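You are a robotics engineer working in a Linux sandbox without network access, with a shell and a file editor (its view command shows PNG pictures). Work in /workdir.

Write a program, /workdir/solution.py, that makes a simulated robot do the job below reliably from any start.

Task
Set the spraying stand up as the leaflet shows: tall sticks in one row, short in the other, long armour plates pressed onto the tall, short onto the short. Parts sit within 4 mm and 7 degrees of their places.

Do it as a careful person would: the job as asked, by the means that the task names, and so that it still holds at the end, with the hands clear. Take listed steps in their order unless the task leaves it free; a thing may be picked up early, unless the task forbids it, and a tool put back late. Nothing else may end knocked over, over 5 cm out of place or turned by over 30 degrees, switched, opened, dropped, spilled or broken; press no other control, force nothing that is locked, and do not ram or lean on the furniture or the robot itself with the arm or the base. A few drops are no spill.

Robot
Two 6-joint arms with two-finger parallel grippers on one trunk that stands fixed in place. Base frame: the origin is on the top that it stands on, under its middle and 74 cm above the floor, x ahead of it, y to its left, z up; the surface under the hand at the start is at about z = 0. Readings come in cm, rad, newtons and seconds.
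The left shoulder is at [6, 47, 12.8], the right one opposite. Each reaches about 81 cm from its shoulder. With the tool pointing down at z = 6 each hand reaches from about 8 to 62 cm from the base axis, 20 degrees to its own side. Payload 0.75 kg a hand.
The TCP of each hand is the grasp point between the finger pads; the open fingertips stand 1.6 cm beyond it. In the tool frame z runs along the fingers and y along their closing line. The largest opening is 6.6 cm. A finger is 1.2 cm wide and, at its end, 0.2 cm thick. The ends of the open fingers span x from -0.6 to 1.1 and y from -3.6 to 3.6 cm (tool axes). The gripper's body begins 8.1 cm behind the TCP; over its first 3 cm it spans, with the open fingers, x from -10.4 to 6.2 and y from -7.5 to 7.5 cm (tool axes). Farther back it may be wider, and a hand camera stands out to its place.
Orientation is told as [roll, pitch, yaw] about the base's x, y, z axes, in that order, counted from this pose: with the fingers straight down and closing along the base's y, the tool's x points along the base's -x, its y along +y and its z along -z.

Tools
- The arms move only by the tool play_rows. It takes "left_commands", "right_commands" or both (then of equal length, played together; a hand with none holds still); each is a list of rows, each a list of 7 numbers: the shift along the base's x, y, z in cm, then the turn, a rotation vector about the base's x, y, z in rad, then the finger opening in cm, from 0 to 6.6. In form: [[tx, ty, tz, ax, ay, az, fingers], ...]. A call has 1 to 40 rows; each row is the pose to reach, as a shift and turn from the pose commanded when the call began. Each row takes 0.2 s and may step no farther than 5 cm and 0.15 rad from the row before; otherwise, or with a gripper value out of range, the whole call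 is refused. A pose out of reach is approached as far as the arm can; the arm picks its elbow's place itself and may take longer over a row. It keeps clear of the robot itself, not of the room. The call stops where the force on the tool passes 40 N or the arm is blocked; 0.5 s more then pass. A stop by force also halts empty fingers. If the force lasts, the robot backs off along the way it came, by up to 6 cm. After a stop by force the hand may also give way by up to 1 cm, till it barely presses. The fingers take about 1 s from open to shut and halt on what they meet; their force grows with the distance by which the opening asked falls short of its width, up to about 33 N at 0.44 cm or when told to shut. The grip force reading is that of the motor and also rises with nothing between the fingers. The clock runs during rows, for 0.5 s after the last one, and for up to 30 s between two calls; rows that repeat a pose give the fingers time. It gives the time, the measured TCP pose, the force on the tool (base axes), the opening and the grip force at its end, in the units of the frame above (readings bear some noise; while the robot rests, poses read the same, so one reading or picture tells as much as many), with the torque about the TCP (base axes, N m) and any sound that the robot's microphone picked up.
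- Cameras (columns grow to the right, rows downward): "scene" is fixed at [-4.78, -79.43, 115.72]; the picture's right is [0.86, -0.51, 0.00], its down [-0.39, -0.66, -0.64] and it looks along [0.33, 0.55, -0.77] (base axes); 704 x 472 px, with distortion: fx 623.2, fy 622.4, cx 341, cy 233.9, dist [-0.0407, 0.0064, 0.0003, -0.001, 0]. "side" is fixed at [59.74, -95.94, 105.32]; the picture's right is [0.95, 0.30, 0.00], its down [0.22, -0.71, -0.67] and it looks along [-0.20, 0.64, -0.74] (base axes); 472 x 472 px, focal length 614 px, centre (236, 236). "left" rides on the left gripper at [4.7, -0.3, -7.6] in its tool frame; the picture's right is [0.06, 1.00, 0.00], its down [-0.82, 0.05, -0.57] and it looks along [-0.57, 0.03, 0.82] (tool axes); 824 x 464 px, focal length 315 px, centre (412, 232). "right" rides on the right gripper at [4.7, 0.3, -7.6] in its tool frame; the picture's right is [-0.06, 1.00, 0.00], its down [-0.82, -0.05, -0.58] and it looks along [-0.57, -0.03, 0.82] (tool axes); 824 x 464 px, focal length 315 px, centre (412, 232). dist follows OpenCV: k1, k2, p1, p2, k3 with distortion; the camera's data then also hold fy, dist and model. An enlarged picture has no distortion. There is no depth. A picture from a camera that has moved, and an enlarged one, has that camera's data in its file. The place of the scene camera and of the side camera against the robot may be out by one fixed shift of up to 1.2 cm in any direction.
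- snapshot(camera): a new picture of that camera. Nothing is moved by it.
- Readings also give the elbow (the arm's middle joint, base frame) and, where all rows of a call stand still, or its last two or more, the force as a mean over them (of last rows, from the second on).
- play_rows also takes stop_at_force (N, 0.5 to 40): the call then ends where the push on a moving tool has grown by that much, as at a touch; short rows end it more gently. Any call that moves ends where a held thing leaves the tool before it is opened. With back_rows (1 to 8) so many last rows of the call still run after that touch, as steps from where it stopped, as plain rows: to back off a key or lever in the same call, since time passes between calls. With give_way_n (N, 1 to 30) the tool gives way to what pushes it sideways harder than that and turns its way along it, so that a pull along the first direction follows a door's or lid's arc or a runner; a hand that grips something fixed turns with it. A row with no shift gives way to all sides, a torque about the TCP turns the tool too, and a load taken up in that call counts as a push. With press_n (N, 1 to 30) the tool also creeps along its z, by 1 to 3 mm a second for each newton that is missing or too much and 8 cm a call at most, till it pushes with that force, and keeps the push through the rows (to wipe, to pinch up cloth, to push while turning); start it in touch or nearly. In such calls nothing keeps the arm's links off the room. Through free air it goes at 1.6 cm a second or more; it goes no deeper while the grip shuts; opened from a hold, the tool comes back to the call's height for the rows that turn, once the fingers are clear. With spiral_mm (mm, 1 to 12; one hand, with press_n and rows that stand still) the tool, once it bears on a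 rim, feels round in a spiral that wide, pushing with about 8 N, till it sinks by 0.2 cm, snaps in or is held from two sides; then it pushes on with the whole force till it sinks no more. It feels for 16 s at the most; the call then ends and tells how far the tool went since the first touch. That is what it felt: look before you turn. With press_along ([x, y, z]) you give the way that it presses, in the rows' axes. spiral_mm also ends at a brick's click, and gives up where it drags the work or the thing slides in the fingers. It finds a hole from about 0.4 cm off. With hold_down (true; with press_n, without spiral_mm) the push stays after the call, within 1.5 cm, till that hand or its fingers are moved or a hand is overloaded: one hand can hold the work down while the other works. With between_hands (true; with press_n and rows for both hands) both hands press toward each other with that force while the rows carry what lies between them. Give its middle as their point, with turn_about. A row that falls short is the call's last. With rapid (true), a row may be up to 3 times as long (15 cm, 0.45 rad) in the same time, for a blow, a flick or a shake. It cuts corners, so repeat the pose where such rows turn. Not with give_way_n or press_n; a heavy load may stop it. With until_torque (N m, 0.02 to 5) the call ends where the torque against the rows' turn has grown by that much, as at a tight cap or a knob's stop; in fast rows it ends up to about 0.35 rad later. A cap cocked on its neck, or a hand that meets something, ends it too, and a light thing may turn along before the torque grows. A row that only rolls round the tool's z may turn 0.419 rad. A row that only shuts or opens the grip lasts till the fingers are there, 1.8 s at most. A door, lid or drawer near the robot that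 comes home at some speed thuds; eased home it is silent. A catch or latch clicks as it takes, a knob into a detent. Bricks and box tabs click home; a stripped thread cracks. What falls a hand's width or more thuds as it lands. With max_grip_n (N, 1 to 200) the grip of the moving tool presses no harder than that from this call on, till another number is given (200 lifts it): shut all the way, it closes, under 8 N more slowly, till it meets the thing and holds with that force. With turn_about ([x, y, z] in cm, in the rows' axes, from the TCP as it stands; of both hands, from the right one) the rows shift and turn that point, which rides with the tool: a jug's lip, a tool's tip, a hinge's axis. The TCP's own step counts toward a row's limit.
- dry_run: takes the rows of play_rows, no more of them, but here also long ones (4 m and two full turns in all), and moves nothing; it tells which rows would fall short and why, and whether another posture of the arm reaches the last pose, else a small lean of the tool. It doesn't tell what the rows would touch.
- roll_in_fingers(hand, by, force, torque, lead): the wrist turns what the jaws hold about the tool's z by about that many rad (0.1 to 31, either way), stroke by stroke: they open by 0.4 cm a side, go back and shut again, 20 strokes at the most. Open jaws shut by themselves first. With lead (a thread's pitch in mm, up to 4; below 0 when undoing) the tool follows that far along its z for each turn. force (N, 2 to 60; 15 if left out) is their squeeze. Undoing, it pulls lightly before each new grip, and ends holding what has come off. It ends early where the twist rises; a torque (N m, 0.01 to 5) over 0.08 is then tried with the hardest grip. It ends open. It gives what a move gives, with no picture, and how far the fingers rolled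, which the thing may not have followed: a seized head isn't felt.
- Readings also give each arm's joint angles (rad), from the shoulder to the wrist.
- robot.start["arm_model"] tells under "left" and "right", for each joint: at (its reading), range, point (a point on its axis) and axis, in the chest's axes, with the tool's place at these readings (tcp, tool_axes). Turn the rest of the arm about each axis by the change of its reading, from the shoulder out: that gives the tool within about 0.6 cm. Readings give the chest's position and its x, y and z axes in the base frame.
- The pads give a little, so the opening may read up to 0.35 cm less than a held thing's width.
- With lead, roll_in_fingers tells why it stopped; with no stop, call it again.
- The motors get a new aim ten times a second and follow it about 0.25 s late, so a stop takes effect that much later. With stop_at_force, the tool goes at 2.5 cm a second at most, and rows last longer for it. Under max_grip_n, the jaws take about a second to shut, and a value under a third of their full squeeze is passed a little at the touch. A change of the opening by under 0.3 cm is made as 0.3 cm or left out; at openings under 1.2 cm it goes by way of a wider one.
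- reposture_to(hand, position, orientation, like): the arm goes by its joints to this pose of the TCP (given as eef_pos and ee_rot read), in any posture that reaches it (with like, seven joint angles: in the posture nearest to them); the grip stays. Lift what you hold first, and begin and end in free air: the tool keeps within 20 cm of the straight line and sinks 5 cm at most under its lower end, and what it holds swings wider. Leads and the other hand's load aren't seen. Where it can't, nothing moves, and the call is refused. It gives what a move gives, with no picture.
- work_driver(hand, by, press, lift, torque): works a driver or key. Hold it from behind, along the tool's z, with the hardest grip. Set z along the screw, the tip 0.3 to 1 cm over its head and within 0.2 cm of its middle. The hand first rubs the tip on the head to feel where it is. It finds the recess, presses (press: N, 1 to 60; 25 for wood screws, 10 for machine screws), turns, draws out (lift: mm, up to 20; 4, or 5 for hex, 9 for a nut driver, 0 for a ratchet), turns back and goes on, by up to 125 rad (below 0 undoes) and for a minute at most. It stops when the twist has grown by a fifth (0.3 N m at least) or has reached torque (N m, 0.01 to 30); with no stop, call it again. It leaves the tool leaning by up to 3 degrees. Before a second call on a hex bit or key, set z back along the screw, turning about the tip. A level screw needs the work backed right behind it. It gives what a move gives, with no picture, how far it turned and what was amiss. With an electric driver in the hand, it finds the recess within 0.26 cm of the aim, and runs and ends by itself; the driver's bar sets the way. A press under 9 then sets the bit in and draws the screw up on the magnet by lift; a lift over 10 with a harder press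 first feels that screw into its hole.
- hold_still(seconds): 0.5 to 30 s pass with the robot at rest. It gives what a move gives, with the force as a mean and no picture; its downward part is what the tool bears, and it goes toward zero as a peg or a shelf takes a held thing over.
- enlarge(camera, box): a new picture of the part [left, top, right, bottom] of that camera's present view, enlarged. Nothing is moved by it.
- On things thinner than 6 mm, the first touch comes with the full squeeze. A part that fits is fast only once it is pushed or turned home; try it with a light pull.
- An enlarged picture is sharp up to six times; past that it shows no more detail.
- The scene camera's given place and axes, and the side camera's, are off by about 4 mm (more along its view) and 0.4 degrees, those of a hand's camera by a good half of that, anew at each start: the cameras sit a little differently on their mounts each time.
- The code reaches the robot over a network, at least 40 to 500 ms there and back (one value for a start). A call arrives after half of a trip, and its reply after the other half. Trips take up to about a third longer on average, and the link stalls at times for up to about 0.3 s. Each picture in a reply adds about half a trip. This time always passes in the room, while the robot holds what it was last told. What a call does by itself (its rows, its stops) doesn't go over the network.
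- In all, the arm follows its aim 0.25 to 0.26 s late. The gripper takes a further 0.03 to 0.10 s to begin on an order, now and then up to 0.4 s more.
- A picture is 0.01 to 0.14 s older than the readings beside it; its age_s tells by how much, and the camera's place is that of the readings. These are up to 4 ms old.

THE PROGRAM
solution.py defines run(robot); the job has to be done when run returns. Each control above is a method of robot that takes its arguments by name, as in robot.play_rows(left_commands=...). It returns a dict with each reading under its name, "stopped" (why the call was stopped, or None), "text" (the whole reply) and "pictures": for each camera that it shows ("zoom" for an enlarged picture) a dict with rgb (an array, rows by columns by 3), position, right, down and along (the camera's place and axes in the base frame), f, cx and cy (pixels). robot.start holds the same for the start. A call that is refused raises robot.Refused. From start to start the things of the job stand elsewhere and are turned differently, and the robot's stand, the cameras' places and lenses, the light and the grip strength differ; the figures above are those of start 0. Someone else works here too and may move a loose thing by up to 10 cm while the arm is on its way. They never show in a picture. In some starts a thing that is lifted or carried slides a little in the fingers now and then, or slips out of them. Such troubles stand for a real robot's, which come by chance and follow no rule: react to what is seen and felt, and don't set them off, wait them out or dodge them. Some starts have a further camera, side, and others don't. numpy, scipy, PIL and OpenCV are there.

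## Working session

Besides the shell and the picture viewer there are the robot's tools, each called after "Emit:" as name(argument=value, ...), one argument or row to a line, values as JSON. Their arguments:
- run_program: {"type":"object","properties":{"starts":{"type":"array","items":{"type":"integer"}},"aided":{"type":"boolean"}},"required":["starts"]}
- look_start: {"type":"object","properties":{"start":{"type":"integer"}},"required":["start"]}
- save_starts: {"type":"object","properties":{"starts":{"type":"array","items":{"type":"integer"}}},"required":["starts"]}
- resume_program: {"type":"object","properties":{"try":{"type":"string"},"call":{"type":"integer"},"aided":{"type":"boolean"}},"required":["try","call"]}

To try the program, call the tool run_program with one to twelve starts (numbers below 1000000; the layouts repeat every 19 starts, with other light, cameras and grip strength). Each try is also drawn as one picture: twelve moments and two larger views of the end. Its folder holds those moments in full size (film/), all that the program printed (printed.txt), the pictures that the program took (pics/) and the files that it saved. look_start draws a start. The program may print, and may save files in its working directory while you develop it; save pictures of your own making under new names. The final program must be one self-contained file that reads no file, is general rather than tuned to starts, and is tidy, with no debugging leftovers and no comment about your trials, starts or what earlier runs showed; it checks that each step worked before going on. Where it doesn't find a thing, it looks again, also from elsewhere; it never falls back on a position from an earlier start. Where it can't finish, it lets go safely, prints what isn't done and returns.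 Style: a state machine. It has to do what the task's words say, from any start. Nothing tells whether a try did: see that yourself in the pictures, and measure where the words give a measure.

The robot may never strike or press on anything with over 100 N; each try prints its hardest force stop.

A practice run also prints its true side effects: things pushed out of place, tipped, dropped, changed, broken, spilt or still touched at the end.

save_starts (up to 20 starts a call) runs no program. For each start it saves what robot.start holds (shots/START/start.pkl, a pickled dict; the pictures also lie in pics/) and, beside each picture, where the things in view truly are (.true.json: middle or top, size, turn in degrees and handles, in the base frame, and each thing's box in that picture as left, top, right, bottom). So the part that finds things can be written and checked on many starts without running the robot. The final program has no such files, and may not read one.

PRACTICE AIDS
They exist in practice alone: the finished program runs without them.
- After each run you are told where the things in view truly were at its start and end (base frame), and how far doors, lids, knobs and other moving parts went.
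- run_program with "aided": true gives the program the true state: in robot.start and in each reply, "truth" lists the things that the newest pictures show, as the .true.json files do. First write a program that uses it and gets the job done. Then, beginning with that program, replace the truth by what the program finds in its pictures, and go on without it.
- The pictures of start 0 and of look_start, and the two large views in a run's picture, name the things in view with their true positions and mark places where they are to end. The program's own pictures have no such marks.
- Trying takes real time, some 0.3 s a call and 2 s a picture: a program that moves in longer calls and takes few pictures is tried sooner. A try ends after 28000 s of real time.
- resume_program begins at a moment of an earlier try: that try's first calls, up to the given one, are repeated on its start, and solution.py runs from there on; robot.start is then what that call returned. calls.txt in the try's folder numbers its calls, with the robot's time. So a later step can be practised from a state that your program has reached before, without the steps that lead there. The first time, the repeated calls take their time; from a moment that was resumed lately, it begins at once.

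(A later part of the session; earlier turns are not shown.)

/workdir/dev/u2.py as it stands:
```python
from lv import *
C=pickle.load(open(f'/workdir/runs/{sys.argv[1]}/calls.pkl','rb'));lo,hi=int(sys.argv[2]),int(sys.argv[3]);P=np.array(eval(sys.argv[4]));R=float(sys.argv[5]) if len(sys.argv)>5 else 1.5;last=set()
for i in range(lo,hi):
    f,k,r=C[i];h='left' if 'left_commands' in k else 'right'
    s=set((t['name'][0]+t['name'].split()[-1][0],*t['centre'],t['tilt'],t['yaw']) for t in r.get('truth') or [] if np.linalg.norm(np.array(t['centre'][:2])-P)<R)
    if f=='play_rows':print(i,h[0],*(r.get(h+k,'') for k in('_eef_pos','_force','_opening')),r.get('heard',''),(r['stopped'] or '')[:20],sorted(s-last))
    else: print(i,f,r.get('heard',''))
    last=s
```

Emit:
run_program(
  starts=[168,169,170,171,172,173,174,175,176,177,178,179],
  aided=true,
)

```text
start 168: the program ran to its end; ended at 627 s after 264 calls; force stops 0; side effects: none; picture: runs/044_start168/film.png
truly, at the start (base frame, cm): tall painting stick middle [44.0, 14.0, 6.1], turned -90.0 degrees; tall painting stick middle [44.0, 19.0, 6.1], turned -90.0 degrees; tall painting stick middle [44.0, 24.0, 6.1], turned -90.0 degrees; tall painting stick middle [44.0, 29.0, 6.1], turned -90.0 degrees; short painting stick middle [44.0, -24.0, 4.6], turned -90.0 degrees; short painting stick middle [44.0, -29.0, 4.6], turned -90.0 degrees; short painting stick middle [44.0, -34.0, 4.6], turned -90.0 degrees; short painting stick middle [44.0, -39.0, 4.6], turned -90.0 degrees; long bent armour plate middle [31.2, -2.1, 1.5], turned 13.0 degrees; long bent armour plate middle [30.1, 32.7, 1.5], turned 161.0 degrees; long bent armour plate middle [18.1, -14.3, 0.7], turned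 177.0 degrees; long bent armour plate middle [27.2, -7.0, 1.5], turned -142.0 degrees; short bent armour plate middle [32.6, -16.5, 1.5], turned 142.0 degrees; short bent armour plate middle [50.4, -42.9, 1.5], turned -17.0 degrees; short bent armour plate middle [21.1, -0.9, 1.5], turned -41.0 degrees; short bent armour plate middle [20.0, -34.3, 1.3], turned -54.0 degrees
truly, at the end (base frame, cm): tall painting stick middle [44.2, -13.2, 6.5], turned 68.0 degrees; tall painting stick middle [51.2, -8.7, 0.6], turned 0.0 degrees; tall painting stick middle [44.2, -7.8, 6.5], turned 134.0 degrees; tall painting stick middle [44.1, -2.4, 6.5], turned -154.0 degrees; short painting stick middle [44.0, -24.0, 4.6], turned -90.0 degrees; short painting stick middle [44.0, -29.0, 4.6], turned -90.0 degrees; short painting stick middle [44.0, -34.0, 4.6], turned -90.0 degrees; short painting stick middle [44.0, -39.0, 4.6], turned -90.0 degrees; long bent armour plate middle [31.2, -2.1, 1.5], turned 13.0 degrees; long bent armour plate middle [23.8, 26.7, 1.5], turned 141.0 degrees; long bent armour plate middle [18.1, -14.3, 0.7], turned 177.0 degrees; long bent armour plate middle [44.1, -2.4, 11.2], turned -90.0 degrees; short bent armour plate middle [32.6, -16.5, 1.5], turned 142.0 degrees; short bent armour plate middle [50.4, -42.9, 1.5], turned -17.0 degrees; short bent armour plate middle [21.1, -0.9, 1.5], turned -41.0 degrees; short bent armour plate middle [19.9, -34.3, 1.3], turned -54.0 degrees
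the tall stick misses its hole
the long plate does not show where it was
no tall stick is in sight and in reach
tall stick 4, long plate 1, long plate 2, long plate 4, short stick 1,
real 999 cpu 122 troubles 26

start 169: the program ran to its end; ended at 1357 s after 787 calls; force stops 0; side effects: none; picture: runs/044_start169/film.png
truly, at the start (base frame, cm): tall painting stick middle [44.0, 9.0, 6.1], turned -90.0 degrees; tall painting stick middle [44.0, 14.0, 6.1], turned -90.0 degrees; tall painting stick middle [44.0, 19.0, 6.1], turned -90.0 degrees; tall painting stick middle [44.0, 24.0, 6.1], turned -90.0 degrees; short painting stick middle [44.0, -29.0, 4.6], turned -90.0 degrees; short painting stick middle [44.0, -34.0, 4.6], turned -90.0 degrees; short painting stick middle [44.0, -39.0, 4.6], turned -90.0 degrees; short painting stick middle [44.0, -44.0, 4.6], turned -90.0 degrees; long bent armour plate middle [35.1, 10.7, 1.5], turned 46.0 degrees; long bent armour plate middle [39.8, 20.8, 1.5], turned 168.0 degrees; long bent armour plate middle [24.7, -1.9, 1.5], turned -89.0 degrees; long bent armour plate middle [30.0, -12.5, 1.5], turned 22.0 degrees; short bent armour plate middle [47.7, -26.6, 1.5], turned 128.0 degrees; short bent armour plate middle [35.3, -47.0, 1.5], turned 169.0 degrees; short bent armour plate middle [19.5, -16.3, 1.1], turned -171.0 degrees; short bent armour plate middle [23.6, -40.6, 1.5], turned 172.0 degrees
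truly, at the end (base frame, cm): tall painting stick middle [44.2, -18.1, 6.5], turned -155.0 degrees; tall painting stick middle [44.2, -12.7, 6.5], turned -167.0 degrees; tall painting stick middle [44.2, -7.3, 6.5], turned -170.0 degrees; tall painting stick middle [44.2, -1.9, 6.5], turned -117.0 degrees; short painting stick middle [38.9, -18.2, 5.0], turned -12.0 degrees; short painting stick middle [38.8, -12.7, 5.0], turned 20.0 degrees; short painting stick middle [38.8, -7.4, 5.0], turned -117.0 degrees; short painting stick middle [38.8, -2.0, 5.0], turned -68.0 degrees; long bent armour plate middle [44.2, -1.9, 11.2], turned 92.0 degrees; long bent armour plate middle [44.2, -18.1, 11.2], turned -89.0 degrees; long bent armour plate middle [44.2, -12.7, 11.2], turned -91.0 degrees; long bent armour plate middle [44.2, -7.3, 11.2], turned 88.0 degrees; short bent armour plate middle [38.8, -12.7, 8.2], turned 91.0 degrees; short bent armour plate middle [38.8, -2.0, 8.2], turned -90.0 degrees; short bent armour plate middle [38.8, -7.4, 8.2], turned 91.0 degrees; short bent armour plate middle [38.9, -18.2, 8.2], turned -92.0 degrees
the short stick is not where it was
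drop hole 5 after 2
the short plate finds no stick under it
the fingers do not get round the long plate
The stand is set up.
real 2003 cpu 218 troubles 3

start 170: the program ran to its end; ended at 1282 s after 714 calls; force stops 0; side effects: none; picture: runs/044_start170/film.png
truly, at the start (base frame, cm): tall painting stick middle [44.0, 19.0, 6.1], turned -90.0 degrees; tall painting stick middle [44.0, 24.0, 6.1], turned -90.0 degrees; tall painting stick middle [44.0, 29.0, 6.1], turned -90.0 degrees; tall painting stick middle [44.0, 34.0, 6.1], turned -90.0 degrees; short painting stick middle [44.0, -19.0, 4.6], turned -90.0 degrees; short painting stick middle [44.0, -24.0, 4.6], turned -90.0 degrees; short painting stick middle [44.0, -29.0, 4.6], turned -90.0 degrees; short painting stick middle [44.0, -34.0, 4.6], turned -90.0 degrees; long bent armour plate middle [31.5, 20.9, 1.5], turned -11.0 degrees; long bent armour plate middle [40.1, 25.7, 1.5], turned -93.0 degrees; long bent armour plate middle [14.6, -4.9, 0.7], turned 108.0 degrees; long bent armour plate middle [13.3, 5.8, 0.7], turned 149.0 degrees; short bent armour plate middle [38.7, 15.9, 1.5], turned 17.0 degrees; short bent armour plate middle [32.9, -30.7, 1.5], turned 11.0 degrees; short bent armour plate middle [25.5, -0.5, 1.5], turned 59.0 degrees; short bent armour plate middle [19.9, -27.7, 1.3], turned 147.0 degrees
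truly, at the end (base frame, cm): tall painting stick middle [44.1, -8.2, 6.5], turned -43.0 degrees; tall painting stick middle [44.2, 8.0, 6.5], turned -104.0 degrees; tall painting stick middle [44.1, -2.8, 6.5], turned -117.0 degrees; tall painting stick middle [44.1, 2.6, 6.5], turned -60.0 degrees; short painting stick middle [38.8, 8.1, 5.0], turned -29.0 degrees; short painting stick middle [38.7, -8.2, 5.0], turned -92.0 degrees; short painting stick middle [38.7, -2.8, 5.0], turned -121.0 degrees; short painting stick middle [38.7, 2.6, 5.0], turned -119.0 degrees; long bent armour plate middle [44.1, -8.2, 11.2], turned -89.0 degrees; long bent armour plate middle [44.2, 8.0, 11.2], turned -90.0 degrees; long bent armour plate middle [44.1, 2.6, 11.2], turned 89.0 degrees; long bent armour plate middle [44.1, -2.8, 11.2], turned 91.0 degrees; short bent armour plate middle [38.8, 8.1, 8.2], turned -89.0 degrees; short bent armour plate middle [38.7, 2.6, 8.2], turned 93.0 degrees; short bent armour plate middle [38.7, -2.8, 8.2], turned 88.0 degrees; short bent armour plate middle [38.7, -8.2, 8.2], turned 89.0 degrees
drop hole 4 after 1
the fingers do not get round the short plate
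The stand is set up.
real 2003 cpu 187 troubles 1

start 171: the program ran to its end; ended at 1139 s after 623 calls; force stops 0; side effects: none; picture: runs/044_start171/film.png
truly, at the start (base frame, cm): tall painting stick middle [44.0, 9.0, 6.1], turned -90.0 degrees; tall painting stick middle [44.0, 14.0, 6.1], turned -90.0 degrees; tall painting stick middle [44.0, 19.0, 6.1], turned -90.0 degrees; tall painting stick middle [44.0, 24.0, 6.1], turned -90.0 degrees; short painting stick middle [44.0, -29.0, 4.6], turned -90.0 degrees; short painting stick middle [44.0, -34.0, 4.6], turned -90.0 degrees; short painting stick middle [44.0, -39.0, 4.6], turned -90.0 degrees; short painting stick middle [44.0, -44.0, 4.6], turned -90.0 degrees; long bent armour plate middle [35.1, 4.6, 1.5], turned -14.0 degrees; long bent armour plate middle [48.5, 31.4, 1.0], turned -19.0 degrees; long bent armour plate middle [15.6, -7.0, 0.7], turned -141.0 degrees; long bent armour plate middle [25.6, 23.4, 1.5], turned 119.0 degrees; short bent armour plate middle [38.7, -24.5, 1.5], turned 83.0 degrees; short bent armour plate middle [46.2, -48.2, 1.5], turned 133.0 degrees; short bent armour plate middle [23.2, -6.7, 1.5], turned 99.0 degrees; short bent armour plate middle [27.6, -32.7, 1.5], turned 81.0 degrees
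truly, at the end (base frame, cm): tall painting stick middle [44.3, -18.0, 6.5], turned -145.0 degrees; tall painting stick middle [44.2, -12.6, 6.5], turned -179.0 degrees; tall painting stick middle [44.1, -1.9, 6.5], turned -104.0 degrees; tall painting stick middle [44.2, -7.3, 6.5], turned -89.0 degrees; short painting stick middle [38.9, -18.1, 5.0], turned -178.0 degrees; short painting stick middle [38.8, -12.7, 5.0], turned -120.0 degrees; short painting stick middle [38.8, -7.3, 5.0], turned -118.0 degrees; short painting stick middle [38.7, -1.9, 5.0], turned -76.0 degrees; long bent armour plate middle [44.2, -7.3, 11.2], turned 91.0 degrees; long bent armour plate middle [44.2, -12.6, 11.2], turned -90.0 degrees; long bent armour plate middle [44.1, -1.9, 11.2], turned 90.0 degrees; long bent armour plate middle [44.3, -18.0, 11.2], turned 90.0 degrees; short bent armour plate middle [38.8, -7.3, 8.2], turned 89.0 degrees; short bent armour plate middle [38.9, -18.1, 8.2], turned -89.0 degrees; short bent armour plate middle [38.7, -1.9, 8.2], turned 91.0 degrees; short bent armour plate middle [38.8, -12.7, 8.2], turned 90.0 degrees
drop hole 4 after 1
the short plate does not go onto its pin
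the short plate does not go onto its pin
the short plate finds no stick under it
The stand is set up.
real 1757 cpu 201 troubles 3

start 172: the program ran to its end; ended at 1276 s after 738 calls; force stops 0; side effects: none; picture: runs/044_start172/film.png
truly, at the start (base frame, cm): tall painting stick middle [44.0, 14.0, 6.1], turned -90.0 degrees; tall painting stick middle [44.0, 19.0, 6.1], turned -90.0 degrees; tall painting stick middle [44.0, 24.0, 6.1], turned -90.0 degrees; tall painting stick middle [44.0, 29.0, 6.1], turned -90.0 degrees; short painting stick middle [44.0, -24.0, 4.6], turned -90.0 degrees; short painting stick middle [44.0, -29.0, 4.6], turned -90.0 degrees; short painting stick middle [44.0, -34.0, 4.6], turned -90.0 degrees; short painting stick middle [44.0, -39.0, 4.6], turned -90.0 degrees; long bent armour plate middle [39.4, 10.6, 1.5], turned -24.0 degrees; long bent armour plate middle [36.6, 22.6, 1.5], turned -140.0 degrees; long bent armour plate middle [19.0, -15.4, 1.1], turned -20.0 degrees; long bent armour plate middle [29.9, 9.1, 1.5], turned 1.0 degrees; short bent armour plate middle [40.9, -22.0, 1.5], turned 89.0 degrees; short bent armour plate middle [30.9, -42.6, 1.5], turned -150.0 degrees; short bent armour plate middle [23.4, -22.9, 1.5], turned -75.0 degrees; short bent armour plate middle [23.0, -36.0, 1.5], turned 29.0 degrees
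truly, at the end (base frame, cm): tall painting stick middle [44.2, -13.2, 6.5], turned 178.0 degrees; tall painting stick middle [44.1, -7.9, 6.5], turned -166.0 degrees; tall painting stick middle [44.2, 2.9, 6.5], turned -107.0 degrees; tall painting stick middle [44.2, -2.5, 6.5], turned -105.0 degrees; short painting stick middle [38.8, -13.2, 5.0], turned -19.0 degrees; short painting stick middle [38.7, -7.8, 5.0], turned 173.0 degrees; short painting stick middle [38.8, 3.0, 5.0], turned -51.0 degrees; short painting stick middle [38.8, -2.4, 5.0], turned 116.0 degrees; long bent armour plate middle [44.2, -13.2, 11.2], turned -91.0 degrees; long bent armour plate middle [44.1, -7.9, 11.2], turned -91.0 degrees; long bent armour plate middle [44.2, -2.5, 11.2], turned -89.0 degrees; long bent armour plate middle [44.2, 2.9, 11.2], turned 89.0 degrees; short bent armour plate middle [38.7, -7.8, 8.2], turned 92.0 degrees; short bent armour plate middle [38.8, 3.0, 8.2], turned -89.0 degrees; short bent armour plate middle [38.8, -13.2, 8.2], turned -91.0 degrees; short bent armour plate middle [38.8, -2.4, 8.2], turned -89.0 degrees
the long plate is not where it was
drop hole 5 after 3
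the short stick does not show in the fingers
the short stick does not show in the fingers
The stand is set up.
real 1915 cpu 232 troubles 10

start 173: the program ran to its end; ended at 1357 s after 740 calls; force stops 1, the hardest at 40 N; side effects: none; picture: runs/044_start173/film.png
truly, at the start (base frame, cm): tall painting stick middle [44.0, 14.0, 6.1], turned -90.0 degrees; tall painting stick middle [44.0, 19.0, 6.1], turned -90.0 degrees; tall painting stick middle [44.0, 24.0, 6.1], turned -90.0 degrees; tall painting stick middle [44.0, 29.0, 6.1], turned -90.0 degrees; short painting stick middle [44.0, -24.0, 4.6], turned -90.0 degrees; short painting stick middle [44.0, -29.0, 4.6], turned -90.0 degrees; short painting stick middle [44.0, -34.0, 4.6], turned -90.0 degrees; short painting stick middle [44.0, -39.0, 4.6], turned -90.0 degrees; long bent armour plate middle [31.5, 5.7, 1.5], turned -90.0 degrees; long bent armour plate middle [42.5, 36.6, 1.0], turned 13.0 degrees; long bent armour plate middle [25.2, 26.9, 1.5], turned -85.0 degrees; long bent armour plate middle [21.2, 9.3, 1.5], turned 76.0 degrees; short bent armour plate middle [46.3, -19.3, 1.5], turned -40.0 degrees; short bent armour plate middle [51.9, -45.4, 0.7], turned 114.0 degrees; short bent armour plate middle [24.2, -7.6, 1.5], turned -27.0 degrees; short bent armour plate middle [17.2, -32.3, 0.7], turned -89.0 degrees
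truly, at the end (base frame, cm): tall painting stick middle [44.3, -7.6, 6.5], turned -88.0 degrees; tall painting stick middle [44.2, 3.2, 6.5], turned -109.0 degrees; tall painting stick middle [44.3, -2.2, 6.5], turned -120.0 degrees; tall painting stick middle [44.3, -13.0, 6.5], turned 152.0 degrees; short painting stick middle [38.9, 3.2, 5.0], turned -44.0 degrees; short painting stick middle [38.9, -13.0, 5.0], turned 58.0 degrees; short painting stick middle [38.9, -7.6, 5.0], turned -120.0 degrees; short painting stick middle [38.9, -2.2, 5.0], turned -118.0 degrees; long bent armour plate middle [44.2, 3.2, 11.2], turned -92.0 degrees; long bent armour plate middle [44.3, -13.0, 11.2], turned 90.0 degrees; long bent armour plate middle [44.3, -7.6, 11.2], turned 90.0 degrees; long bent armour plate middle [44.3, -2.2, 11.2], turned 91.0 degrees; short bent armour plate middle [38.9, -13.0, 8.2], turned -90.0 degrees; short bent armour plate middle [38.9, -2.2, 8.2], turned -90.0 degrees; short bent armour plate middle [38.9, -7.6, 8.2], turned 90.0 degrees; short bent armour plate middle [38.9, 3.2, 8.2], turned 90.0 degrees
the right arm was stopped: stopped in row 3 (right hand): the force on
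the long plate does not go onto its pin
the long plate finds no stick under it
drop hole 4 after 0
The stand is set up.
real 1958 cpu 235 troubles 3

start 174: the program ran to its end; ended at 1253 s after 648 calls; force stops 0; side effects: none; picture: runs/044_start174/film.png
truly, at the start (base frame, cm): tall painting stick middle [44.0, 19.0, 6.1], turned -90.0 degrees; tall painting stick middle [44.0, 24.0, 6.1], turned -90.0 degrees; tall painting stick middle [44.0, 29.0, 6.1], turned -90.0 degrees; tall painting stick middle [44.0, 34.0, 6.1], turned -90.0 degrees; short painting stick middle [44.0, -19.0, 4.6], turned -90.0 degrees; short painting stick middle [44.0, -24.0, 4.6], turned -90.0 degrees; short painting stick middle [44.0, -29.0, 4.6], turned -90.0 degrees; short painting stick middle [44.0, -34.0, 4.6], turned -90.0 degrees; long bent armour plate middle [48.3, 16.0, 1.5], turned 71.0 degrees; long bent armour plate middle [31.6, 37.7, 1.5], turned 63.0 degrees; long bent armour plate middle [22.7, 22.3, 1.5], turned 138.0 degrees; long bent armour plate middle [27.0, 1.4, 1.5], turned 35.0 degrees; short bent armour plate middle [44.5, -14.9, 1.5], turned -143.0 degrees; short bent armour plate middle [51.5, -30.4, 1.0], turned -89.0 degrees; short bent armour plate middle [26.1, 8.8, 1.5], turned 76.0 degrees; short bent armour plate middle [24.0, -25.1, 1.5], turned -17.0 degrees
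truly, at the end (base frame, cm): tall painting stick middle [44.1, -8.0, 6.5], turned -161.0 degrees; tall painting stick middle [44.1, 8.3, 6.5], turned 24.0 degrees; tall painting stick middle [44.1, 2.8, 6.5], turned -88.0 degrees; tall painting stick middle [44.1, -2.6, 6.5], turned -97.0 degrees; short painting stick middle [38.7, 8.3, 5.0], turned -30.0 degrees; short painting stick middle [38.7, -2.5, 5.0], turned -139.0 degrees; short painting stick middle [38.7, 2.8, 5.0], turned -157.0 degrees; short painting stick middle [38.7, -7.9, 5.0], turned -88.0 degrees; long bent armour plate middle [44.1, 8.3, 11.2], turned 90.0 degrees; long bent armour plate middle [44.1, 2.8, 11.2], turned 91.0 degrees; long bent armour plate middle [44.1, -8.0, 11.2], turned 90.0 degrees; long bent armour plate middle [44.1, -2.6, 11.2], turned 89.0 degrees; short bent armour plate middle [38.7, 2.8, 8.2], turned -91.0 degrees; short bent armour plate middle [38.7, 8.3, 8.2], turned -90.0 degrees; short bent armour plate middle [38.7, -7.9, 8.2], turned 90.0 degrees; short bent armour plate middle [38.7, -2.5, 8.2], turned 89.0 degrees
the short plate does not show where it was
the short stick does not come over its place
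drop hole 6 after 0
The stand is set up.
real 1913 cpu 187 troubles 2

start 175: the program ran to its end; ended at 1264 s after 634 calls; force stops 0; side effects: none; picture: runs/044_start175/film.png
truly, at the start (base frame, cm): tall painting stick middle [44.0, 14.0, 6.1], turned -90.0 degrees; tall painting stick middle [44.0, 19.0, 6.1], turned -90.0 degrees; tall painting stick middle [44.0, 24.0, 6.1], turned -90.0 degrees; tall painting stick middle [44.0, 29.0, 6.1], turned -90.0 degrees; short painting stick middle [44.0, -24.0, 4.6], turned -90.0 degrees; short painting stick middle [44.0, -29.0, 4.6], turned -90.0 degrees; short painting stick middle [44.0, -34.0, 4.6], turned -90.0 degrees; short painting stick middle [44.0, -39.0, 4.6], turned -90.0 degrees; long bent armour plate middle [48.8, 10.3, 1.5], turned 17.0 degrees; long bent armour plate middle [48.5, 29.0, 1.5], turned -104.0 degrees; long bent armour plate middle [23.6, 12.1, 1.5], turned -68.0 degrees; long bent armour plate middle [25.0, 31.0, 1.5], turned -84.0 degrees; short bent armour plate middle [32.4, 0.0, 1.5], turned -25.0 degrees; short bent armour plate middle [48.1, -40.4, 1.5], turned -4.0 degrees; short bent armour plate middle [21.2, -11.2, 1.5], turned 87.0 degrees; short bent armour plate middle [20.7, -29.8, 1.5], turned -22.0 degrees
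truly, at the end (base frame, cm): tall painting stick middle [44.2, -13.0, 6.5], turned 166.0 degrees; tall painting stick middle [44.2, -7.6, 6.5], turned -167.0 degrees; tall painting stick middle [44.2, 3.1, 6.5], turned -104.0 degrees; tall painting stick middle [44.2, -2.2, 6.5], turned -106.0 degrees; short painting stick middle [38.8, -2.3, 5.0], turned -89.0 degrees; short painting stick middle [38.8, 3.1, 5.0], turned -59.0 degrees; short painting stick middle [38.8, -13.0, 5.0], turned 173.0 degrees; short painting stick middle [38.8, -7.6, 5.0], turned -114.0 degrees; long bent armour plate middle [44.2, -2.2, 11.2], turned -90.0 degrees; long bent armour plate middle [44.2, 3.1, 11.2], turned -89.0 degrees; long bent armour plate middle [44.2, -13.0, 11.2], turned -91.0 degrees; long bent armour plate middle [44.2, -7.6, 11.2], turned -90.0 degrees; short bent armour plate middle [38.8, -7.6, 8.2], turned -89.0 degrees; short bent armour plate middle [38.8, -2.3, 8.2], turned 90.0 degrees; short bent armour plate middle [38.8, 3.1, 8.2], turned 92.0 degrees; short bent armour plate middle [38.8, -13.0, 8.2], turned -90.0 degrees
drop hole 4 after 2
the short plate finds no stick under it
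The stand is set up.
real 1983 cpu 210 troubles 1

start 176: the program ran to its end; ended at 1181 s after 667 calls; force stops 0; side effects: none; picture: runs/044_start176/film.png
truly, at the start (base frame, cm): tall painting stick middle [39.0, 19.0, 6.1], turned -90.0 degrees; tall painting stick middle [39.0, 24.0, 6.1], turned -90.0 degrees; tall painting stick middle [39.0, 29.0, 6.1], turned -90.0 degrees; tall painting stick middle [39.0, 34.0, 6.1], turned -90.0 degrees; short painting stick middle [39.0, -19.0, 4.6], turned -90.0 degrees; short painting stick middle [39.0, -24.0, 4.6], turned -90.0 degrees; short painting stick middle [39.0, -29.0, 4.6], turned -90.0 degrees; short painting stick middle [39.0, -34.0, 4.6], turned -90.0 degrees; long bent armour plate middle [47.0, 17.7, 0.9], turned 73.0 degrees; long bent armour plate middle [47.1, 38.2, 0.9], turned 110.0 degrees; long bent armour plate middle [21.8, 37.2, 1.5], turned 17.0 degrees; long bent armour plate middle [24.9, 0.0, 1.5], turned -59.0 degrees; short bent armour plate middle [26.9, -16.5, 1.5], turned -110.0 degrees; short bent armour plate middle [43.9, -39.0, 1.5], turned 174.0 degrees; short bent armour plate middle [18.0, 5.7, 1.5], turned -161.0 degrees; short bent armour plate middle [21.7, -29.6, 1.5], turned -146.0 degrees
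truly, at the end (base frame, cm): tall painting stick middle [39.2, -8.1, 6.5], turned -166.0 degrees; tall painting stick middle [39.1, 8.1, 6.5], turned -105.0 degrees; tall painting stick middle [39.2, -2.7, 6.5], turned -75.0 degrees; tall painting stick middle [39.1, 2.7, 6.5], turned -135.0 degrees; short painting stick middle [33.8, 8.0, 5.0], turned -145.0 degrees; short painting stick middle [33.8, 2.7, 5.0], turned -133.0 degrees; short painting stick middle [33.8, -8.1, 5.0], turned -28.0 degrees; short painting stick middle [33.8, -2.7, 5.0], turned -119.0 degrees; long bent armour plate middle [39.1, 8.1, 11.2], turned 91.0 degrees; long bent armour plate middle [39.1, 2.7, 11.2], turned -90.0 degrees; long bent armour plate middle [39.2, -8.1, 11.2], turned 90.0 degrees; long bent armour plate middle [39.2, -2.7, 11.2], turned -91.0 degrees; short bent armour plate middle [33.8, -2.7, 8.2], turned -90.0 degrees; short bent armour plate middle [33.8, 2.7, 8.2], turned 91.0 degrees; short bent armour plate middle [33.8, 8.0, 8.2], turned -90.0 degrees; short bent armour plate middle [33.8, -8.1, 8.2], turned -90.0 degrees
the tall stick misses its hole
drop hole 4 after 1
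the short plate finds no stick under it
The stand is set up.
real 1875 cpu 233 troubles 2

start 177: the program ran to its end; ended at 1248 s after 762 calls; force stops 0; side effects: none; picture: runs/044_start177/film.png
truly, at the start (base frame, cm): tall painting stick middle [39.0, 19.0, 6.1], turned -90.0 degrees; tall painting stick middle [39.0, 24.0, 6.1], turned -90.0 degrees; tall painting stick middle [39.0, 29.0, 6.1], turned -90.0 degrees; tall painting stick middle [39.0, 34.0, 6.1], turned -90.0 degrees; short painting stick middle [39.0, -19.0, 4.6], turned -90.0 degrees; short painting stick middle [39.0, -24.0, 4.6], turned -90.0 degrees; short painting stick middle [39.0, -29.0, 4.6], turned -90.0 degrees; short painting stick middle [39.0, -34.0, 4.6], turned -90.0 degrees; long bent armour plate middle [26.3, -9.1, 1.5], turned 150.0 degrees; long bent armour plate middle [26.6, 39.2, 1.5], turned -12.0 degrees; long bent armour plate middle [22.6, 7.8, 1.5], turned -118.0 degrees; long bent armour plate middle [16.7, 16.4, 1.5], turned -46.0 degrees; short bent armour plate middle [26.5, -1.2, 1.5], turned 69.0 degrees; short bent armour plate middle [26.3, -34.2, 1.5], turned 84.0 degrees; short bent armour plate middle [23.0, -20.1, 1.5], turned -138.0 degrees; short bent armour plate middle [14.2, -23.9, 0.7], turned 74.0 degrees
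truly, at the end (base frame, cm): tall painting stick middle [39.2, -8.0, 6.5], turned 82.0 degrees; tall painting stick middle [39.2, -2.6, 6.5], turned -18.0 degrees; tall painting stick middle [39.2, 2.8, 6.5], turned -149.0 degrees; tall painting stick middle [39.2, 8.1, 6.5], turned 6.0 degrees; short painting stick middle [33.8, 8.1, 5.0], turned -149.0 degrees; short painting stick middle [33.8, -8.0, 5.0], turned -120.0 degrees; short painting stick middle [33.8, -2.7, 5.0], turned -141.0 degrees; short painting stick middle [33.8, 2.7, 5.0], turned -118.0 degrees; long bent armour plate middle [39.2, -2.6, 11.2], turned 89.0 degrees; long bent armour plate middle [39.2, 2.8, 11.2], turned -90.0 degrees; long bent armour plate middle [39.2, -8.0, 11.2], turned -92.0 degrees; long bent armour plate middle [39.2, 8.1, 11.2], turned -91.0 degrees; short bent armour plate middle [33.8, 8.1, 8.2], turned 90.0 degrees; short bent armour plate middle [33.8, -8.0, 8.2], turned 90.0 degrees; short bent armour plate middle [33.8, 2.7, 8.2], turned -91.0 degrees; short bent armour plate middle [33.8, -2.7, 8.2], turned -90.0 degrees
the left arm was stopped: row 1 (row 1: the arm can't take that pose f
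drop hole 5 after 1
the short plate does not come over its place
the short stick does not show in the fingers
The stand is set up.
real 1887 cpu 212 troubles 11

start 178: the program ran to its end; ended at 1327 s after 684 calls; force stops 0; side effects: none; picture: runs/044_start178/film.png
truly, at the start (base frame, cm): tall painting stick middle [44.0, 19.0, 6.1], turned -90.0 degrees; tall painting stick middle [44.0, 24.0, 6.1], turned -90.0 degrees; tall painting stick middle [44.0, 29.0, 6.1], turned -90.0 degrees; tall painting stick middle [44.0, 34.0, 6.1], turned -90.0 degrees; short painting stick middle [44.0, -19.0, 4.6], turned -90.0 degrees; short painting stick middle [44.0, -24.0, 4.6], turned -90.0 degrees; short painting stick middle [44.0, -29.0, 4.6], turned -90.0 degrees; short painting stick middle [44.0, -34.0, 4.6], turned -90.0 degrees; long bent armour plate middle [38.9, 16.5, 1.5], turned 111.0 degrees; long bent armour plate middle [52.7, 27.8, 0.9], turned -116.0 degrees; long bent armour plate middle [28.1, -9.2, 1.5], turned -151.0 degrees; long bent armour plate middle [21.8, 16.7, 1.5], turned 123.0 degrees; short bent armour plate middle [31.7, -0.6, 1.5], turned -16.0 degrees; short bent armour plate middle [42.8, -40.7, 1.2], turned -117.0 degrees; short bent armour plate middle [24.9, -1.0, 1.5], turned -122.0 degrees; short bent armour plate middle [30.0, -23.4, 1.5], turned -44.0 degrees
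truly, at the end (base frame, cm): tall painting stick middle [44.2, -8.1, 6.5], turned 180.0 degrees; tall painting stick middle [44.2, 8.1, 6.5], turned -107.0 degrees; tall painting stick middle [44.2, 2.6, 6.5], turned -104.0 degrees; tall painting stick middle [44.2, -2.8, 6.5], turned -136.0 degrees; short painting stick middle [38.9, 8.1, 5.0], turned 0.0 degrees; short painting stick middle [38.8, -8.1, 5.0], turned -105.0 degrees; short painting stick middle [38.8, -2.8, 5.0], turned -109.0 degrees; short painting stick middle [38.8, 2.7, 5.0], turned -113.0 degrees; long bent armour plate middle [44.2, 2.6, 11.2], turned 89.0 degrees; long bent armour plate middle [44.2, 8.1, 11.2], turned -90.0 degrees; long bent armour plate middle [44.2, -2.8, 11.2], turned -90.0 degrees; long bent armour plate middle [44.2, -8.1, 11.2], turned 89.0 degrees; short bent armour plate middle [38.9, 8.1, 8.2], turned -89.0 degrees; short bent armour plate middle [38.8, -2.8, 8.2], turned 90.0 degrees; short bent armour plate middle [38.8, 2.7, 8.2], turned -89.0 degrees; short bent armour plate middle [38.8, -8.1, 8.2], turned 90.0 degrees
the long plate is not where it was
drop hole 7 after 2
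the short stick does not show where it was
the short stick is not where it was
The stand is set up.
real 2011 cpu 192 troubles 3

start 179: the program ran to its end; ended at 1292 s after 702 calls; force stops 0; side effects: none; picture: runs/044_start179/film.png
truly, at the start (base frame, cm): tall painting stick middle [44.0, 14.0, 6.1], turned -90.0 degrees; tall painting stick middle [44.0, 19.0, 6.1], turned -90.0 degrees; tall painting stick middle [44.0, 24.0, 6.1], turned -90.0 degrees; tall painting stick middle [44.0, 29.0, 6.1], turned -90.0 degrees; short painting stick middle [44.0, -24.0, 4.6], turned -90.0 degrees; short painting stick middle [44.0, -29.0, 4.6], turned -90.0 degrees; short painting stick middle [44.0, -34.0, 4.6], turned -90.0 degrees; short painting stick middle [44.0, -39.0, 4.6], turned -90.0 degrees; long bent armour plate middle [48.5, 16.5, 1.5], turned -170.0 degrees; long bent armour plate middle [40.4, 34.9, 1.5], turned -123.0 degrees; long bent armour plate middle [24.4, -2.3, 1.5], turned -36.0 degrees; long bent armour plate middle [26.7, 8.0, 1.5], turned 126.0 degrees; short bent armour plate middle [31.3, 1.0, 1.5], turned -11.0 degrees; short bent armour plate middle [37.1, -31.7, 1.5], turned -120.0 degrees; short bent armour plate middle [25.4, -12.4, 1.5], turned -105.0 degrees; short bent armour plate middle [29.3, -36.2, 1.5], turned -48.0 degrees
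truly, at the end (base frame, cm): tall painting stick middle [44.3, -13.1, 6.5], turned -165.0 degrees; tall painting stick middle [44.2, -7.7, 6.5], turned -166.0 degrees; tall painting stick middle [44.1, 3.1, 6.5], turned -105.0 degrees; tall painting stick middle [44.2, -2.3, 6.5], turned -104.0 degrees; short painting stick middle [38.9, -13.1, 5.0], turned -113.0 degrees; short painting stick middle [38.9, -7.8, 5.0], turned -120.0 degrees; short painting stick middle [38.8, 3.1, 5.0], turned -60.0 degrees; short painting stick middle [38.8, -2.3, 5.0], turned -86.0 degrees; long bent armour plate middle [44.2, -7.7, 11.2], turned 90.0 degrees; long bent armour plate middle [44.3, -13.1, 11.2], turned 90.0 degrees; long bent armour plate middle [44.1, 3.1, 11.2], turned -90.0 degrees; long bent armour plate middle [44.2, -2.3, 11.2], turned 90.0 degrees; short bent armour plate middle [38.8, 3.1, 8.2], turned -89.0 degrees; short bent armour plate middle [38.9, -13.1, 8.2], turned -89.0 degrees; short bent armour plate middle [38.8, -2.3, 8.2], turned -90.0 degrees; short bent armour plate middle [38.9, -7.8, 8.2], turned 90.0 degrees
the long plate does not show where it was
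drop hole 4 after 1
the short stick does not show in the fingers
the short stick does not show in the fingers
The stand is set up.
real 2016 cpu 201 troubles 10
```

```bash
cd /workdir && cut -c1-190 runs/044_start168/trace.txt | sed -n '1,110p'
```

```text
ORIENT>CHOOSE call 0-28 look 12 t None cpu 33.2 [0, 0, 0, 0]
CHOOSE>APPROACH call 28-28 look 12 t None cpu 2.1 left tall stick [44.06 13.57  6.19] z[-0.   -0.01  1.  ] w1.2 -> 0 cost 4.4 z[ 0.51  0.51 -0.69]
APPROACH>GRIP call 28-31 look 13 t None cpu 0.4 
GRIP>CARRY call 31-38 look 14 t 122.8 cpu 0.2 
CARRY>ALIGN call 38-41 look 15 t 131.4 cpu 0.3 
ALIGN>INSERT call 41-48 look 18 t None cpu 1.7 
## Could not put a stick into its hole: the tall stick misses its hole
INSERT>RECOVER call 48-52 look 19 t None cpu 0.3 
RECOVER>CARRY call 52-54 look 19 t 153.7 cpu 0.0 
CARRY>ALIGN call 54-56 look 20 t 156.4 cpu 0.3 
ALIGN>INSERT call 56-61 look 23 t None cpu 2.4 
INSERT>RELEASE call 61-66 look 24 t 172.6 cpu 0.3 
RELEASE>CHECK call 66-68 look 24 t 177.4 cpu 0.0 
CHECK>CHOOSE call 68-69 look 25 t None cpu 0.6 [-0.1  -0.1  -0.02  0.24 -0.1  -0.43]False
CHOOSE>APPROACH call 69-69 look 25 t None cpu 0.2 left tall stick [44.08 18.56  6.19] z[ 0.   -0.01  1.  ] w1.2 -> 1 cost 3.0 z[ 0.46  0.27 -0.85]
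APPROACH>GRIP call 69-71 look 26 t None cpu 0.3 
GRIP>CARRY call 71-80 look 27 t 201.5 cpu 0.2 
CARRY>ALIGN call 80-82 look 28 t 207.3 cpu 0.3 
ALIGN>INSERT call 82-90 look 31 t None cpu 2.5 
INSERT>RELEASE call 90-95 look 32 t 228.5 cpu 0.3 
RELEASE>CHECK call 95-97 look 32 t 233.7 cpu 0.0 
CHECK>CHOOSE call 97-98 look 33 t None cpu 1.0 [-0.03 -0.05  0.    0.12  0.03 -0.06]False
CHOOSE>APPROACH call 98-98 look 33 t None cpu 0.1 left tall stick [44.07 28.63  6.18] z[-0. -0.  1.] w1.2 -> 2 cost 2.2 z[ 0.35 -0.2  -0.91]
APPROACH>GRIP call 98-100 look 34 t None cpu 0.4 
GRIP>CARRY call 100-107 look 35 t 255.2 cpu 0.3 
CARRY>ALIGN call 107-109 look 36 t 260.7 cpu 0.4 
ALIGN>INSERT call 109-112 look 38 t None cpu 2.4 
INSERT>RELEASE call 112-117 look 39 t 274.7 cpu 0.4 
RELEASE>CHECK call 117-119 look 39 t 279.9 cpu 0.0 
CHECK>CHOOSE call 119-120 look 40 t None cpu 0.4 [-0.01 -0.01  0.01 -0.14  0.14 -0.02]False
CHOOSE>APPROACH call 120-120 look 40 t None cpu 0.1 left tall stick [44.11 23.61  6.14] z[-0. -0.  1.] w1.2 -> 3 cost 2.2 z[ 0.23 -0.13 -0.97]
APPROACH>GRIP call 120-122 look 41 t None cpu 0.3 
GRIP>CARRY call 122-130 look 42 t 300.6 cpu 0.2 
CARRY>ALIGN call 130-132 look 43 t 304.8 cpu 0.3 
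ALIGN>INSERT call 132-136 look 45 t None cpu 4.2 
INSERT>RELEASE call 136-144 look 46 t 326.5 cpu 0.3 
RELEASE>CHECK call 144-146 look 46 t 331.6 cpu 0.0 
CHECK>CHOOSE call 146-147 look 47 t None cpu 1.7 [ 0.   -0.02  0.02 -0.22 -0.04 -0.07]False
CHOOSE>APPROACH call 147-147 look 47 t None cpu 0.5 right long plate [27.16 -7.45  1.42] z[-0. -0.  1.] w1.8 -> 2 cost 3.3 z[ 0.31  0.23 -0.92]
APPROACH>GRIP call 147-150 look 48 t None cpu 6.2 
GRIP>CARRY call 150-158 look 49 t 366.5 cpu 0.9 
CARRY>ALIGN call 158-160 look 50 t 371.8 cpu 0.5 
ALIGN>PRESS call 160-163 look 52 t None cpu 1.7 
PRESS>RELEASE call 163-178 look 53 t 401.6 cpu 1.8 
RELEASE>CHECK call 178-180 look 53 t 406.0 cpu 0.0 
CHECK>CHOOSE call 180-181 look 54 t None cpu 0.4 [-0.04  0.03  0.03  0.09  0.51  0.35]True
CHOOSE>APPROACH call 181-181 look 54 t None cpu 0.5 left long plate [30.07 32.31  1.45] z[0.   0.01 1.  ] w1.8 -> 3 cost 3.3 z[-0.37  0.11 -0.92]
## Could not hover over the part and measure it: the long plate does not show where it was
APPROACH>RECOVER call 181-184 look 55 t None cpu 0.2 
RECOVER>CHOOSE call 184-186 look 56 t None cpu 0.5 
CHOOSE>SEARCH call 186-186 look 56 t None cpu 0.0 
SEARCH>CHOOSE call 186-188 look 57 t None cpu 1.0 [0, 1, 0, -1]
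CHOOSE>SEARCH call 188-188 look 57 t None cpu 0.0 
SEARCH>CHOOSE call 188-192 look 58 t None cpu 1.8 [0, 1, 0, -1]
CHOOSE>SEARCH call 192-192 look 58 t None cpu 0.0 
SEARCH>CHOOSE call 192-194 look 59 t None cpu 1.8 [0, 1, 0, -1]
CHOOSE>SEARCH call 194-194 look 59 t None cpu 0.0 
SEARCH>CHOOSE call 194-196 look 60 t None cpu 1.0 [0, 1, 0, -1]
CHOOSE>SEARCH call 196-196 look 60 t None cpu 0.0 
SEARCH>CHOOSE call 196-198 look 61 t None cpu 4.2 [0, 1, 0, -1]
CHOOSE>SEARCH call 198-198 look 61 t None cpu 0.0 
SEARCH>CHOOSE call 198-201 look 62 t None cpu 1.8 [0, 0, 0, 0]
CHOOSE>APPROACH call 201-201 look 62 t None cpu 1.3 left tall stick [44.26  8.96  3.31] z[-0.36  0.93 -0.  ] w1.2 -> 1 cost 9.9 z[ 0.39 -0.39 -0.84]
APPROACH>GRIP call 201-204 look 63 t None cpu 1.1 
GRIP>CARRY call 204-211 look 64 t 489.9 cpu 0.2 
CARRY>ALIGN call 211-213 look 65 t 496.3 cpu 0.3 
ALIGN>SET_DOWN call 213-214 look 66 t None cpu 1.2 
SET_DOWN>RELEASE call 214-218 look 66 t 506.1 cpu 0.0 
RELEASE>CHECK call 218-220 look 66 t 510.9 cpu 0.0 
CHECK>CHOOSE call 220-221 look 67 t None cpu 0.8 
CHOOSE>APPROACH call 221-221 look 67 t None cpu 0.9 left tall stick [27.46  4.21  1.4 ] z[ 1.    0.01 -0.  ] w1.2 -> 1 cost 7.9 z[-0.5  -0.   -0.87]
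APPROACH>GRIP call 221-223 look 68 t None cpu 1.3 
GRIP>CARRY call 223-230 look 69 t 530.3 cpu 0.4 
CARRY>ALIGN call 230-233 look 70 t 538.6 cpu 0.4 
ALIGN>INSERT call 233-241 look 73 t None cpu 1.5 
INSERT>RELEASE call 241-245 look 74 t 556.9 cpu 0.3 
RELEASE>CHECK call 245-247 look 74 t 562.1 cpu 0.0 
CHECK>CHOOSE call 247-248 look 75 t None cpu 0.6 [-0.   -0.17 -0.03  0.16  0.12 -0.04]False
## Could not decide which part goes where next: no tall stick is in sight and in reach
CHOOSE>RECOVER call 248-248 look 75 t None cpu 3.2 
RECOVER>CHOOSE call 248-250 look 76 t None cpu 1.7 
CHOOSE>SEARCH call 250-250 look 76 t None cpu 0.0 
SEARCH>CHOOSE call 250-252 look 77 t None cpu 0.8 [1, 0, 0, 0]
CHOOSE>SEARCH call 252-252 look 77 t None cpu 0.0 
SEARCH>CHOOSE call 252-254 look 78 t None cpu 1.9 [0, 0, 0, 0]
## Could not decide which part goes where next: no tall stick is in sight and in reach
CHOOSE>RECOVER call 254-254 look 78 t None cpu 3.2 
RECOVER>CHOOSE call 254-256 look 79 t None cpu 2.0 
CHOOSE>SHOVE call 256-256 look 79 t None cpu 3.2 
SHOVE>CHOOSE call 256-260 look 80 t None cpu 5.3 
## Could not decide which part goes where next: no tall stick is in sight and in reach
CHOOSE>RECOVER call 260-260 look 80 t None cpu 2.4 
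RECOVER>CHOOSE call 260-262 look 81 t None cpu 1.2 
## Could not decide which part goes where next: no tall stick is in sight and in reach
CHOOSE>RECOVER call 262-262 look 81 t None cpu 2.7 
## Not done: tall stick 4, long plate 1, long plate 2, long plate 4, short stick 1, short stick 2, short stick 3, short stick 4, short plate 1, short plate 2, short plate 3, short plate 4
FINISH>FINISH call 262-264 look 81 t 626.4 cpu 0.0 
```

View /workdir/runs/044_start168/film.png

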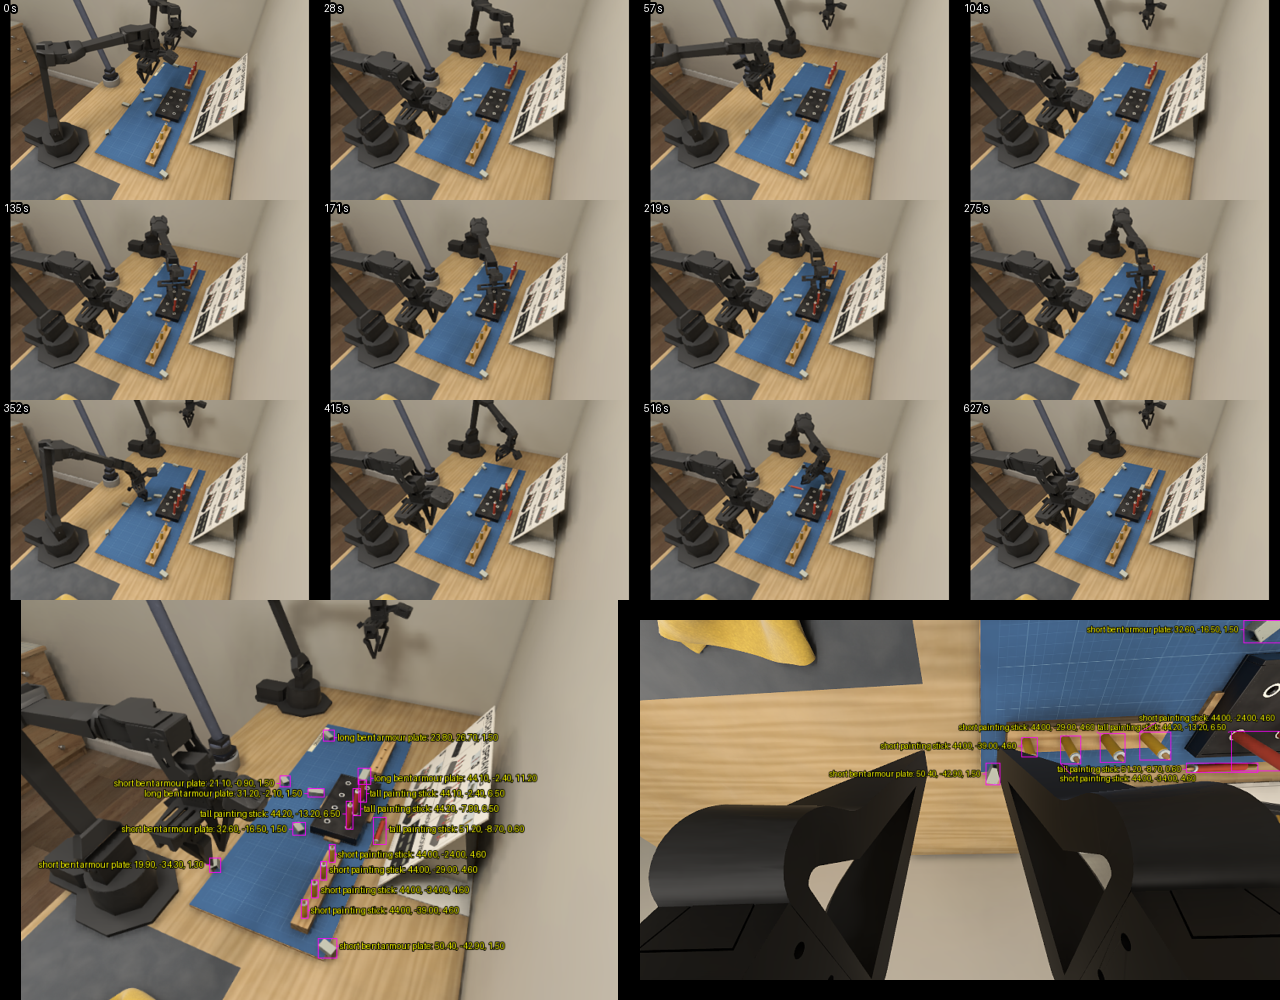

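```bash
cd /workdir/dev && python u2.py 044_start168 158 181 46,-4 14 | cut -c1-330
```

```text
158 snapshot 
159 r [44.54, -2.26, 14.81] [-7.3, -6.6, -1.5] 1.71   [('lp', 44.6, -2.3, 13.9, 2, -90.0)]
160 snapshot 
161 r [44.21, -2.22, 13.4] [9.4, 9.7, 1.9] 1.71   [('lp', 44.3, -2.3, 12.5, 2, -90.0)]
162 snapshot 
163 r [44.2, -2.25, 13.01] [10.6, 9.2, 2.9] 1.71   [('lp', 44.3, -2.3, 12.1, 3, -90.0)]
164 r [44.23, -2.26, 12.6] [9.6, 8.9, 2.3] 1.71   [('lp', 44.3, -2.3, 11.7, 3, -90.0)]
165 r [44.23, -2.22, 12.55] [8.6, 8.3, 2.6] 1.71   [('lp', 44.3, -2.3, 11.6, 2, -90.0)]
166 r [44.27, -2.17, 12.2] [8.2, 7.5, 5.3] 1.71   [('lp', 44.4, -2.2, 11.3, 2, -90.0), ('ts', 44.3, -7.9, 6.5, 3, -128.0), ('ts', 44.3, -2.3, 6.5, 1, -157.0), ('ts', 44.4, 3.1, 6.7, 3, -156.0), ('ts', 44.5, -13.1, 6.5, 3, 174.0)]
167 r [44.17, -2.29, 12.18] [10.6, 9.9, 6.8] 1.71   [('lp', 44.2, -2.3, 11.3, 2, -90.0), ('ts', 44.2, -13.2, 6.5, 0, 68.0), ('ts', 44.2, -2.3, 6.5, 1, -155.0), ('ts', 44.2, 9.2, 3.7, 95, -159.0), ('ts', 54.5, -8.7, 1.2, 92, -158.0)]
168 r [44.22, -2.26, 12.17] [9.6, 9.9, 7.6] 1.71   [('lp', 44.3, -2.3, 11.3, 2, -90.0), ('ts', 51.2, -8.7, 0.6, 90, 0.0)]
169 snapshot 
170 r [44.24, -2.29, 12.16] [8.9, 8.6, 11.2] 1.71   []
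171 r [44.16, -2.31, 12.15] [-4.3, -4.3, 8.7] 1.71   [('lp', 44.2, -2.3, 11.3, 2, -90.0), ('ts', 44.1, 9.2, 3.7, 95, -159.0), ('ts', 44.2, -2.3, 6.4, 1, -155.0)]
172 r [44.15, -2.34, 12.14] [0.1, -1.0, 12.4] 1.71   [('lp', 44.2, -2.4, 11.2, 2, -90.0), ('ts', 44.2, -2.4, 6.4, 1, -155.0)]
173 r [44.12, -2.38, 12.1] [-6.7, -6.3, 13.9] 1.71   [('ts', 44.2, -2.4, 6.4, 0, -155.0)]
174 r [44.19, -2.36, 12.12] [3.8, 3.7, 21.1] 1.71   [('lp', 44.3, -2.4, 11.2, 2, -90.0), ('ts', 44.2, -2.4, 6.4, 1, -155.0)]
175 r [44.16, -2.39, 12.11] [-6.3, -6.9, 18.9] 1.71   [('lp', 44.2, -2.4, 11.2, 2, -90.0)]
176 r [44.16, -2.36, 12.04] [-8.1, -5.7, 18.7] 1.71 snap  [('ts', 44.2, -2.4, 6.4, 0, -155.0)]
177 r [44.14, -2.34, 12.07] [10.7, 9.9, 2.1] 1.71   [('ts', 44.1, 9.1, 3.7, 95, -159.0), ('ts', 44.2, -2.4, 6.4, 1, -154.0)]
178 r [44.14, -2.39, 12.03] [8.1, 7.7, 0.2] 3.31   [('lp', 44.1, -2.4, 11.2, 0, -90.0), ('ts', 44.1, -2.4, 6.5, 0, -154.0)]
179 r [44.38, -4.12, 16.68] [4.6, 5.4, -1.0] 3.31   []
180 snapshot 
```

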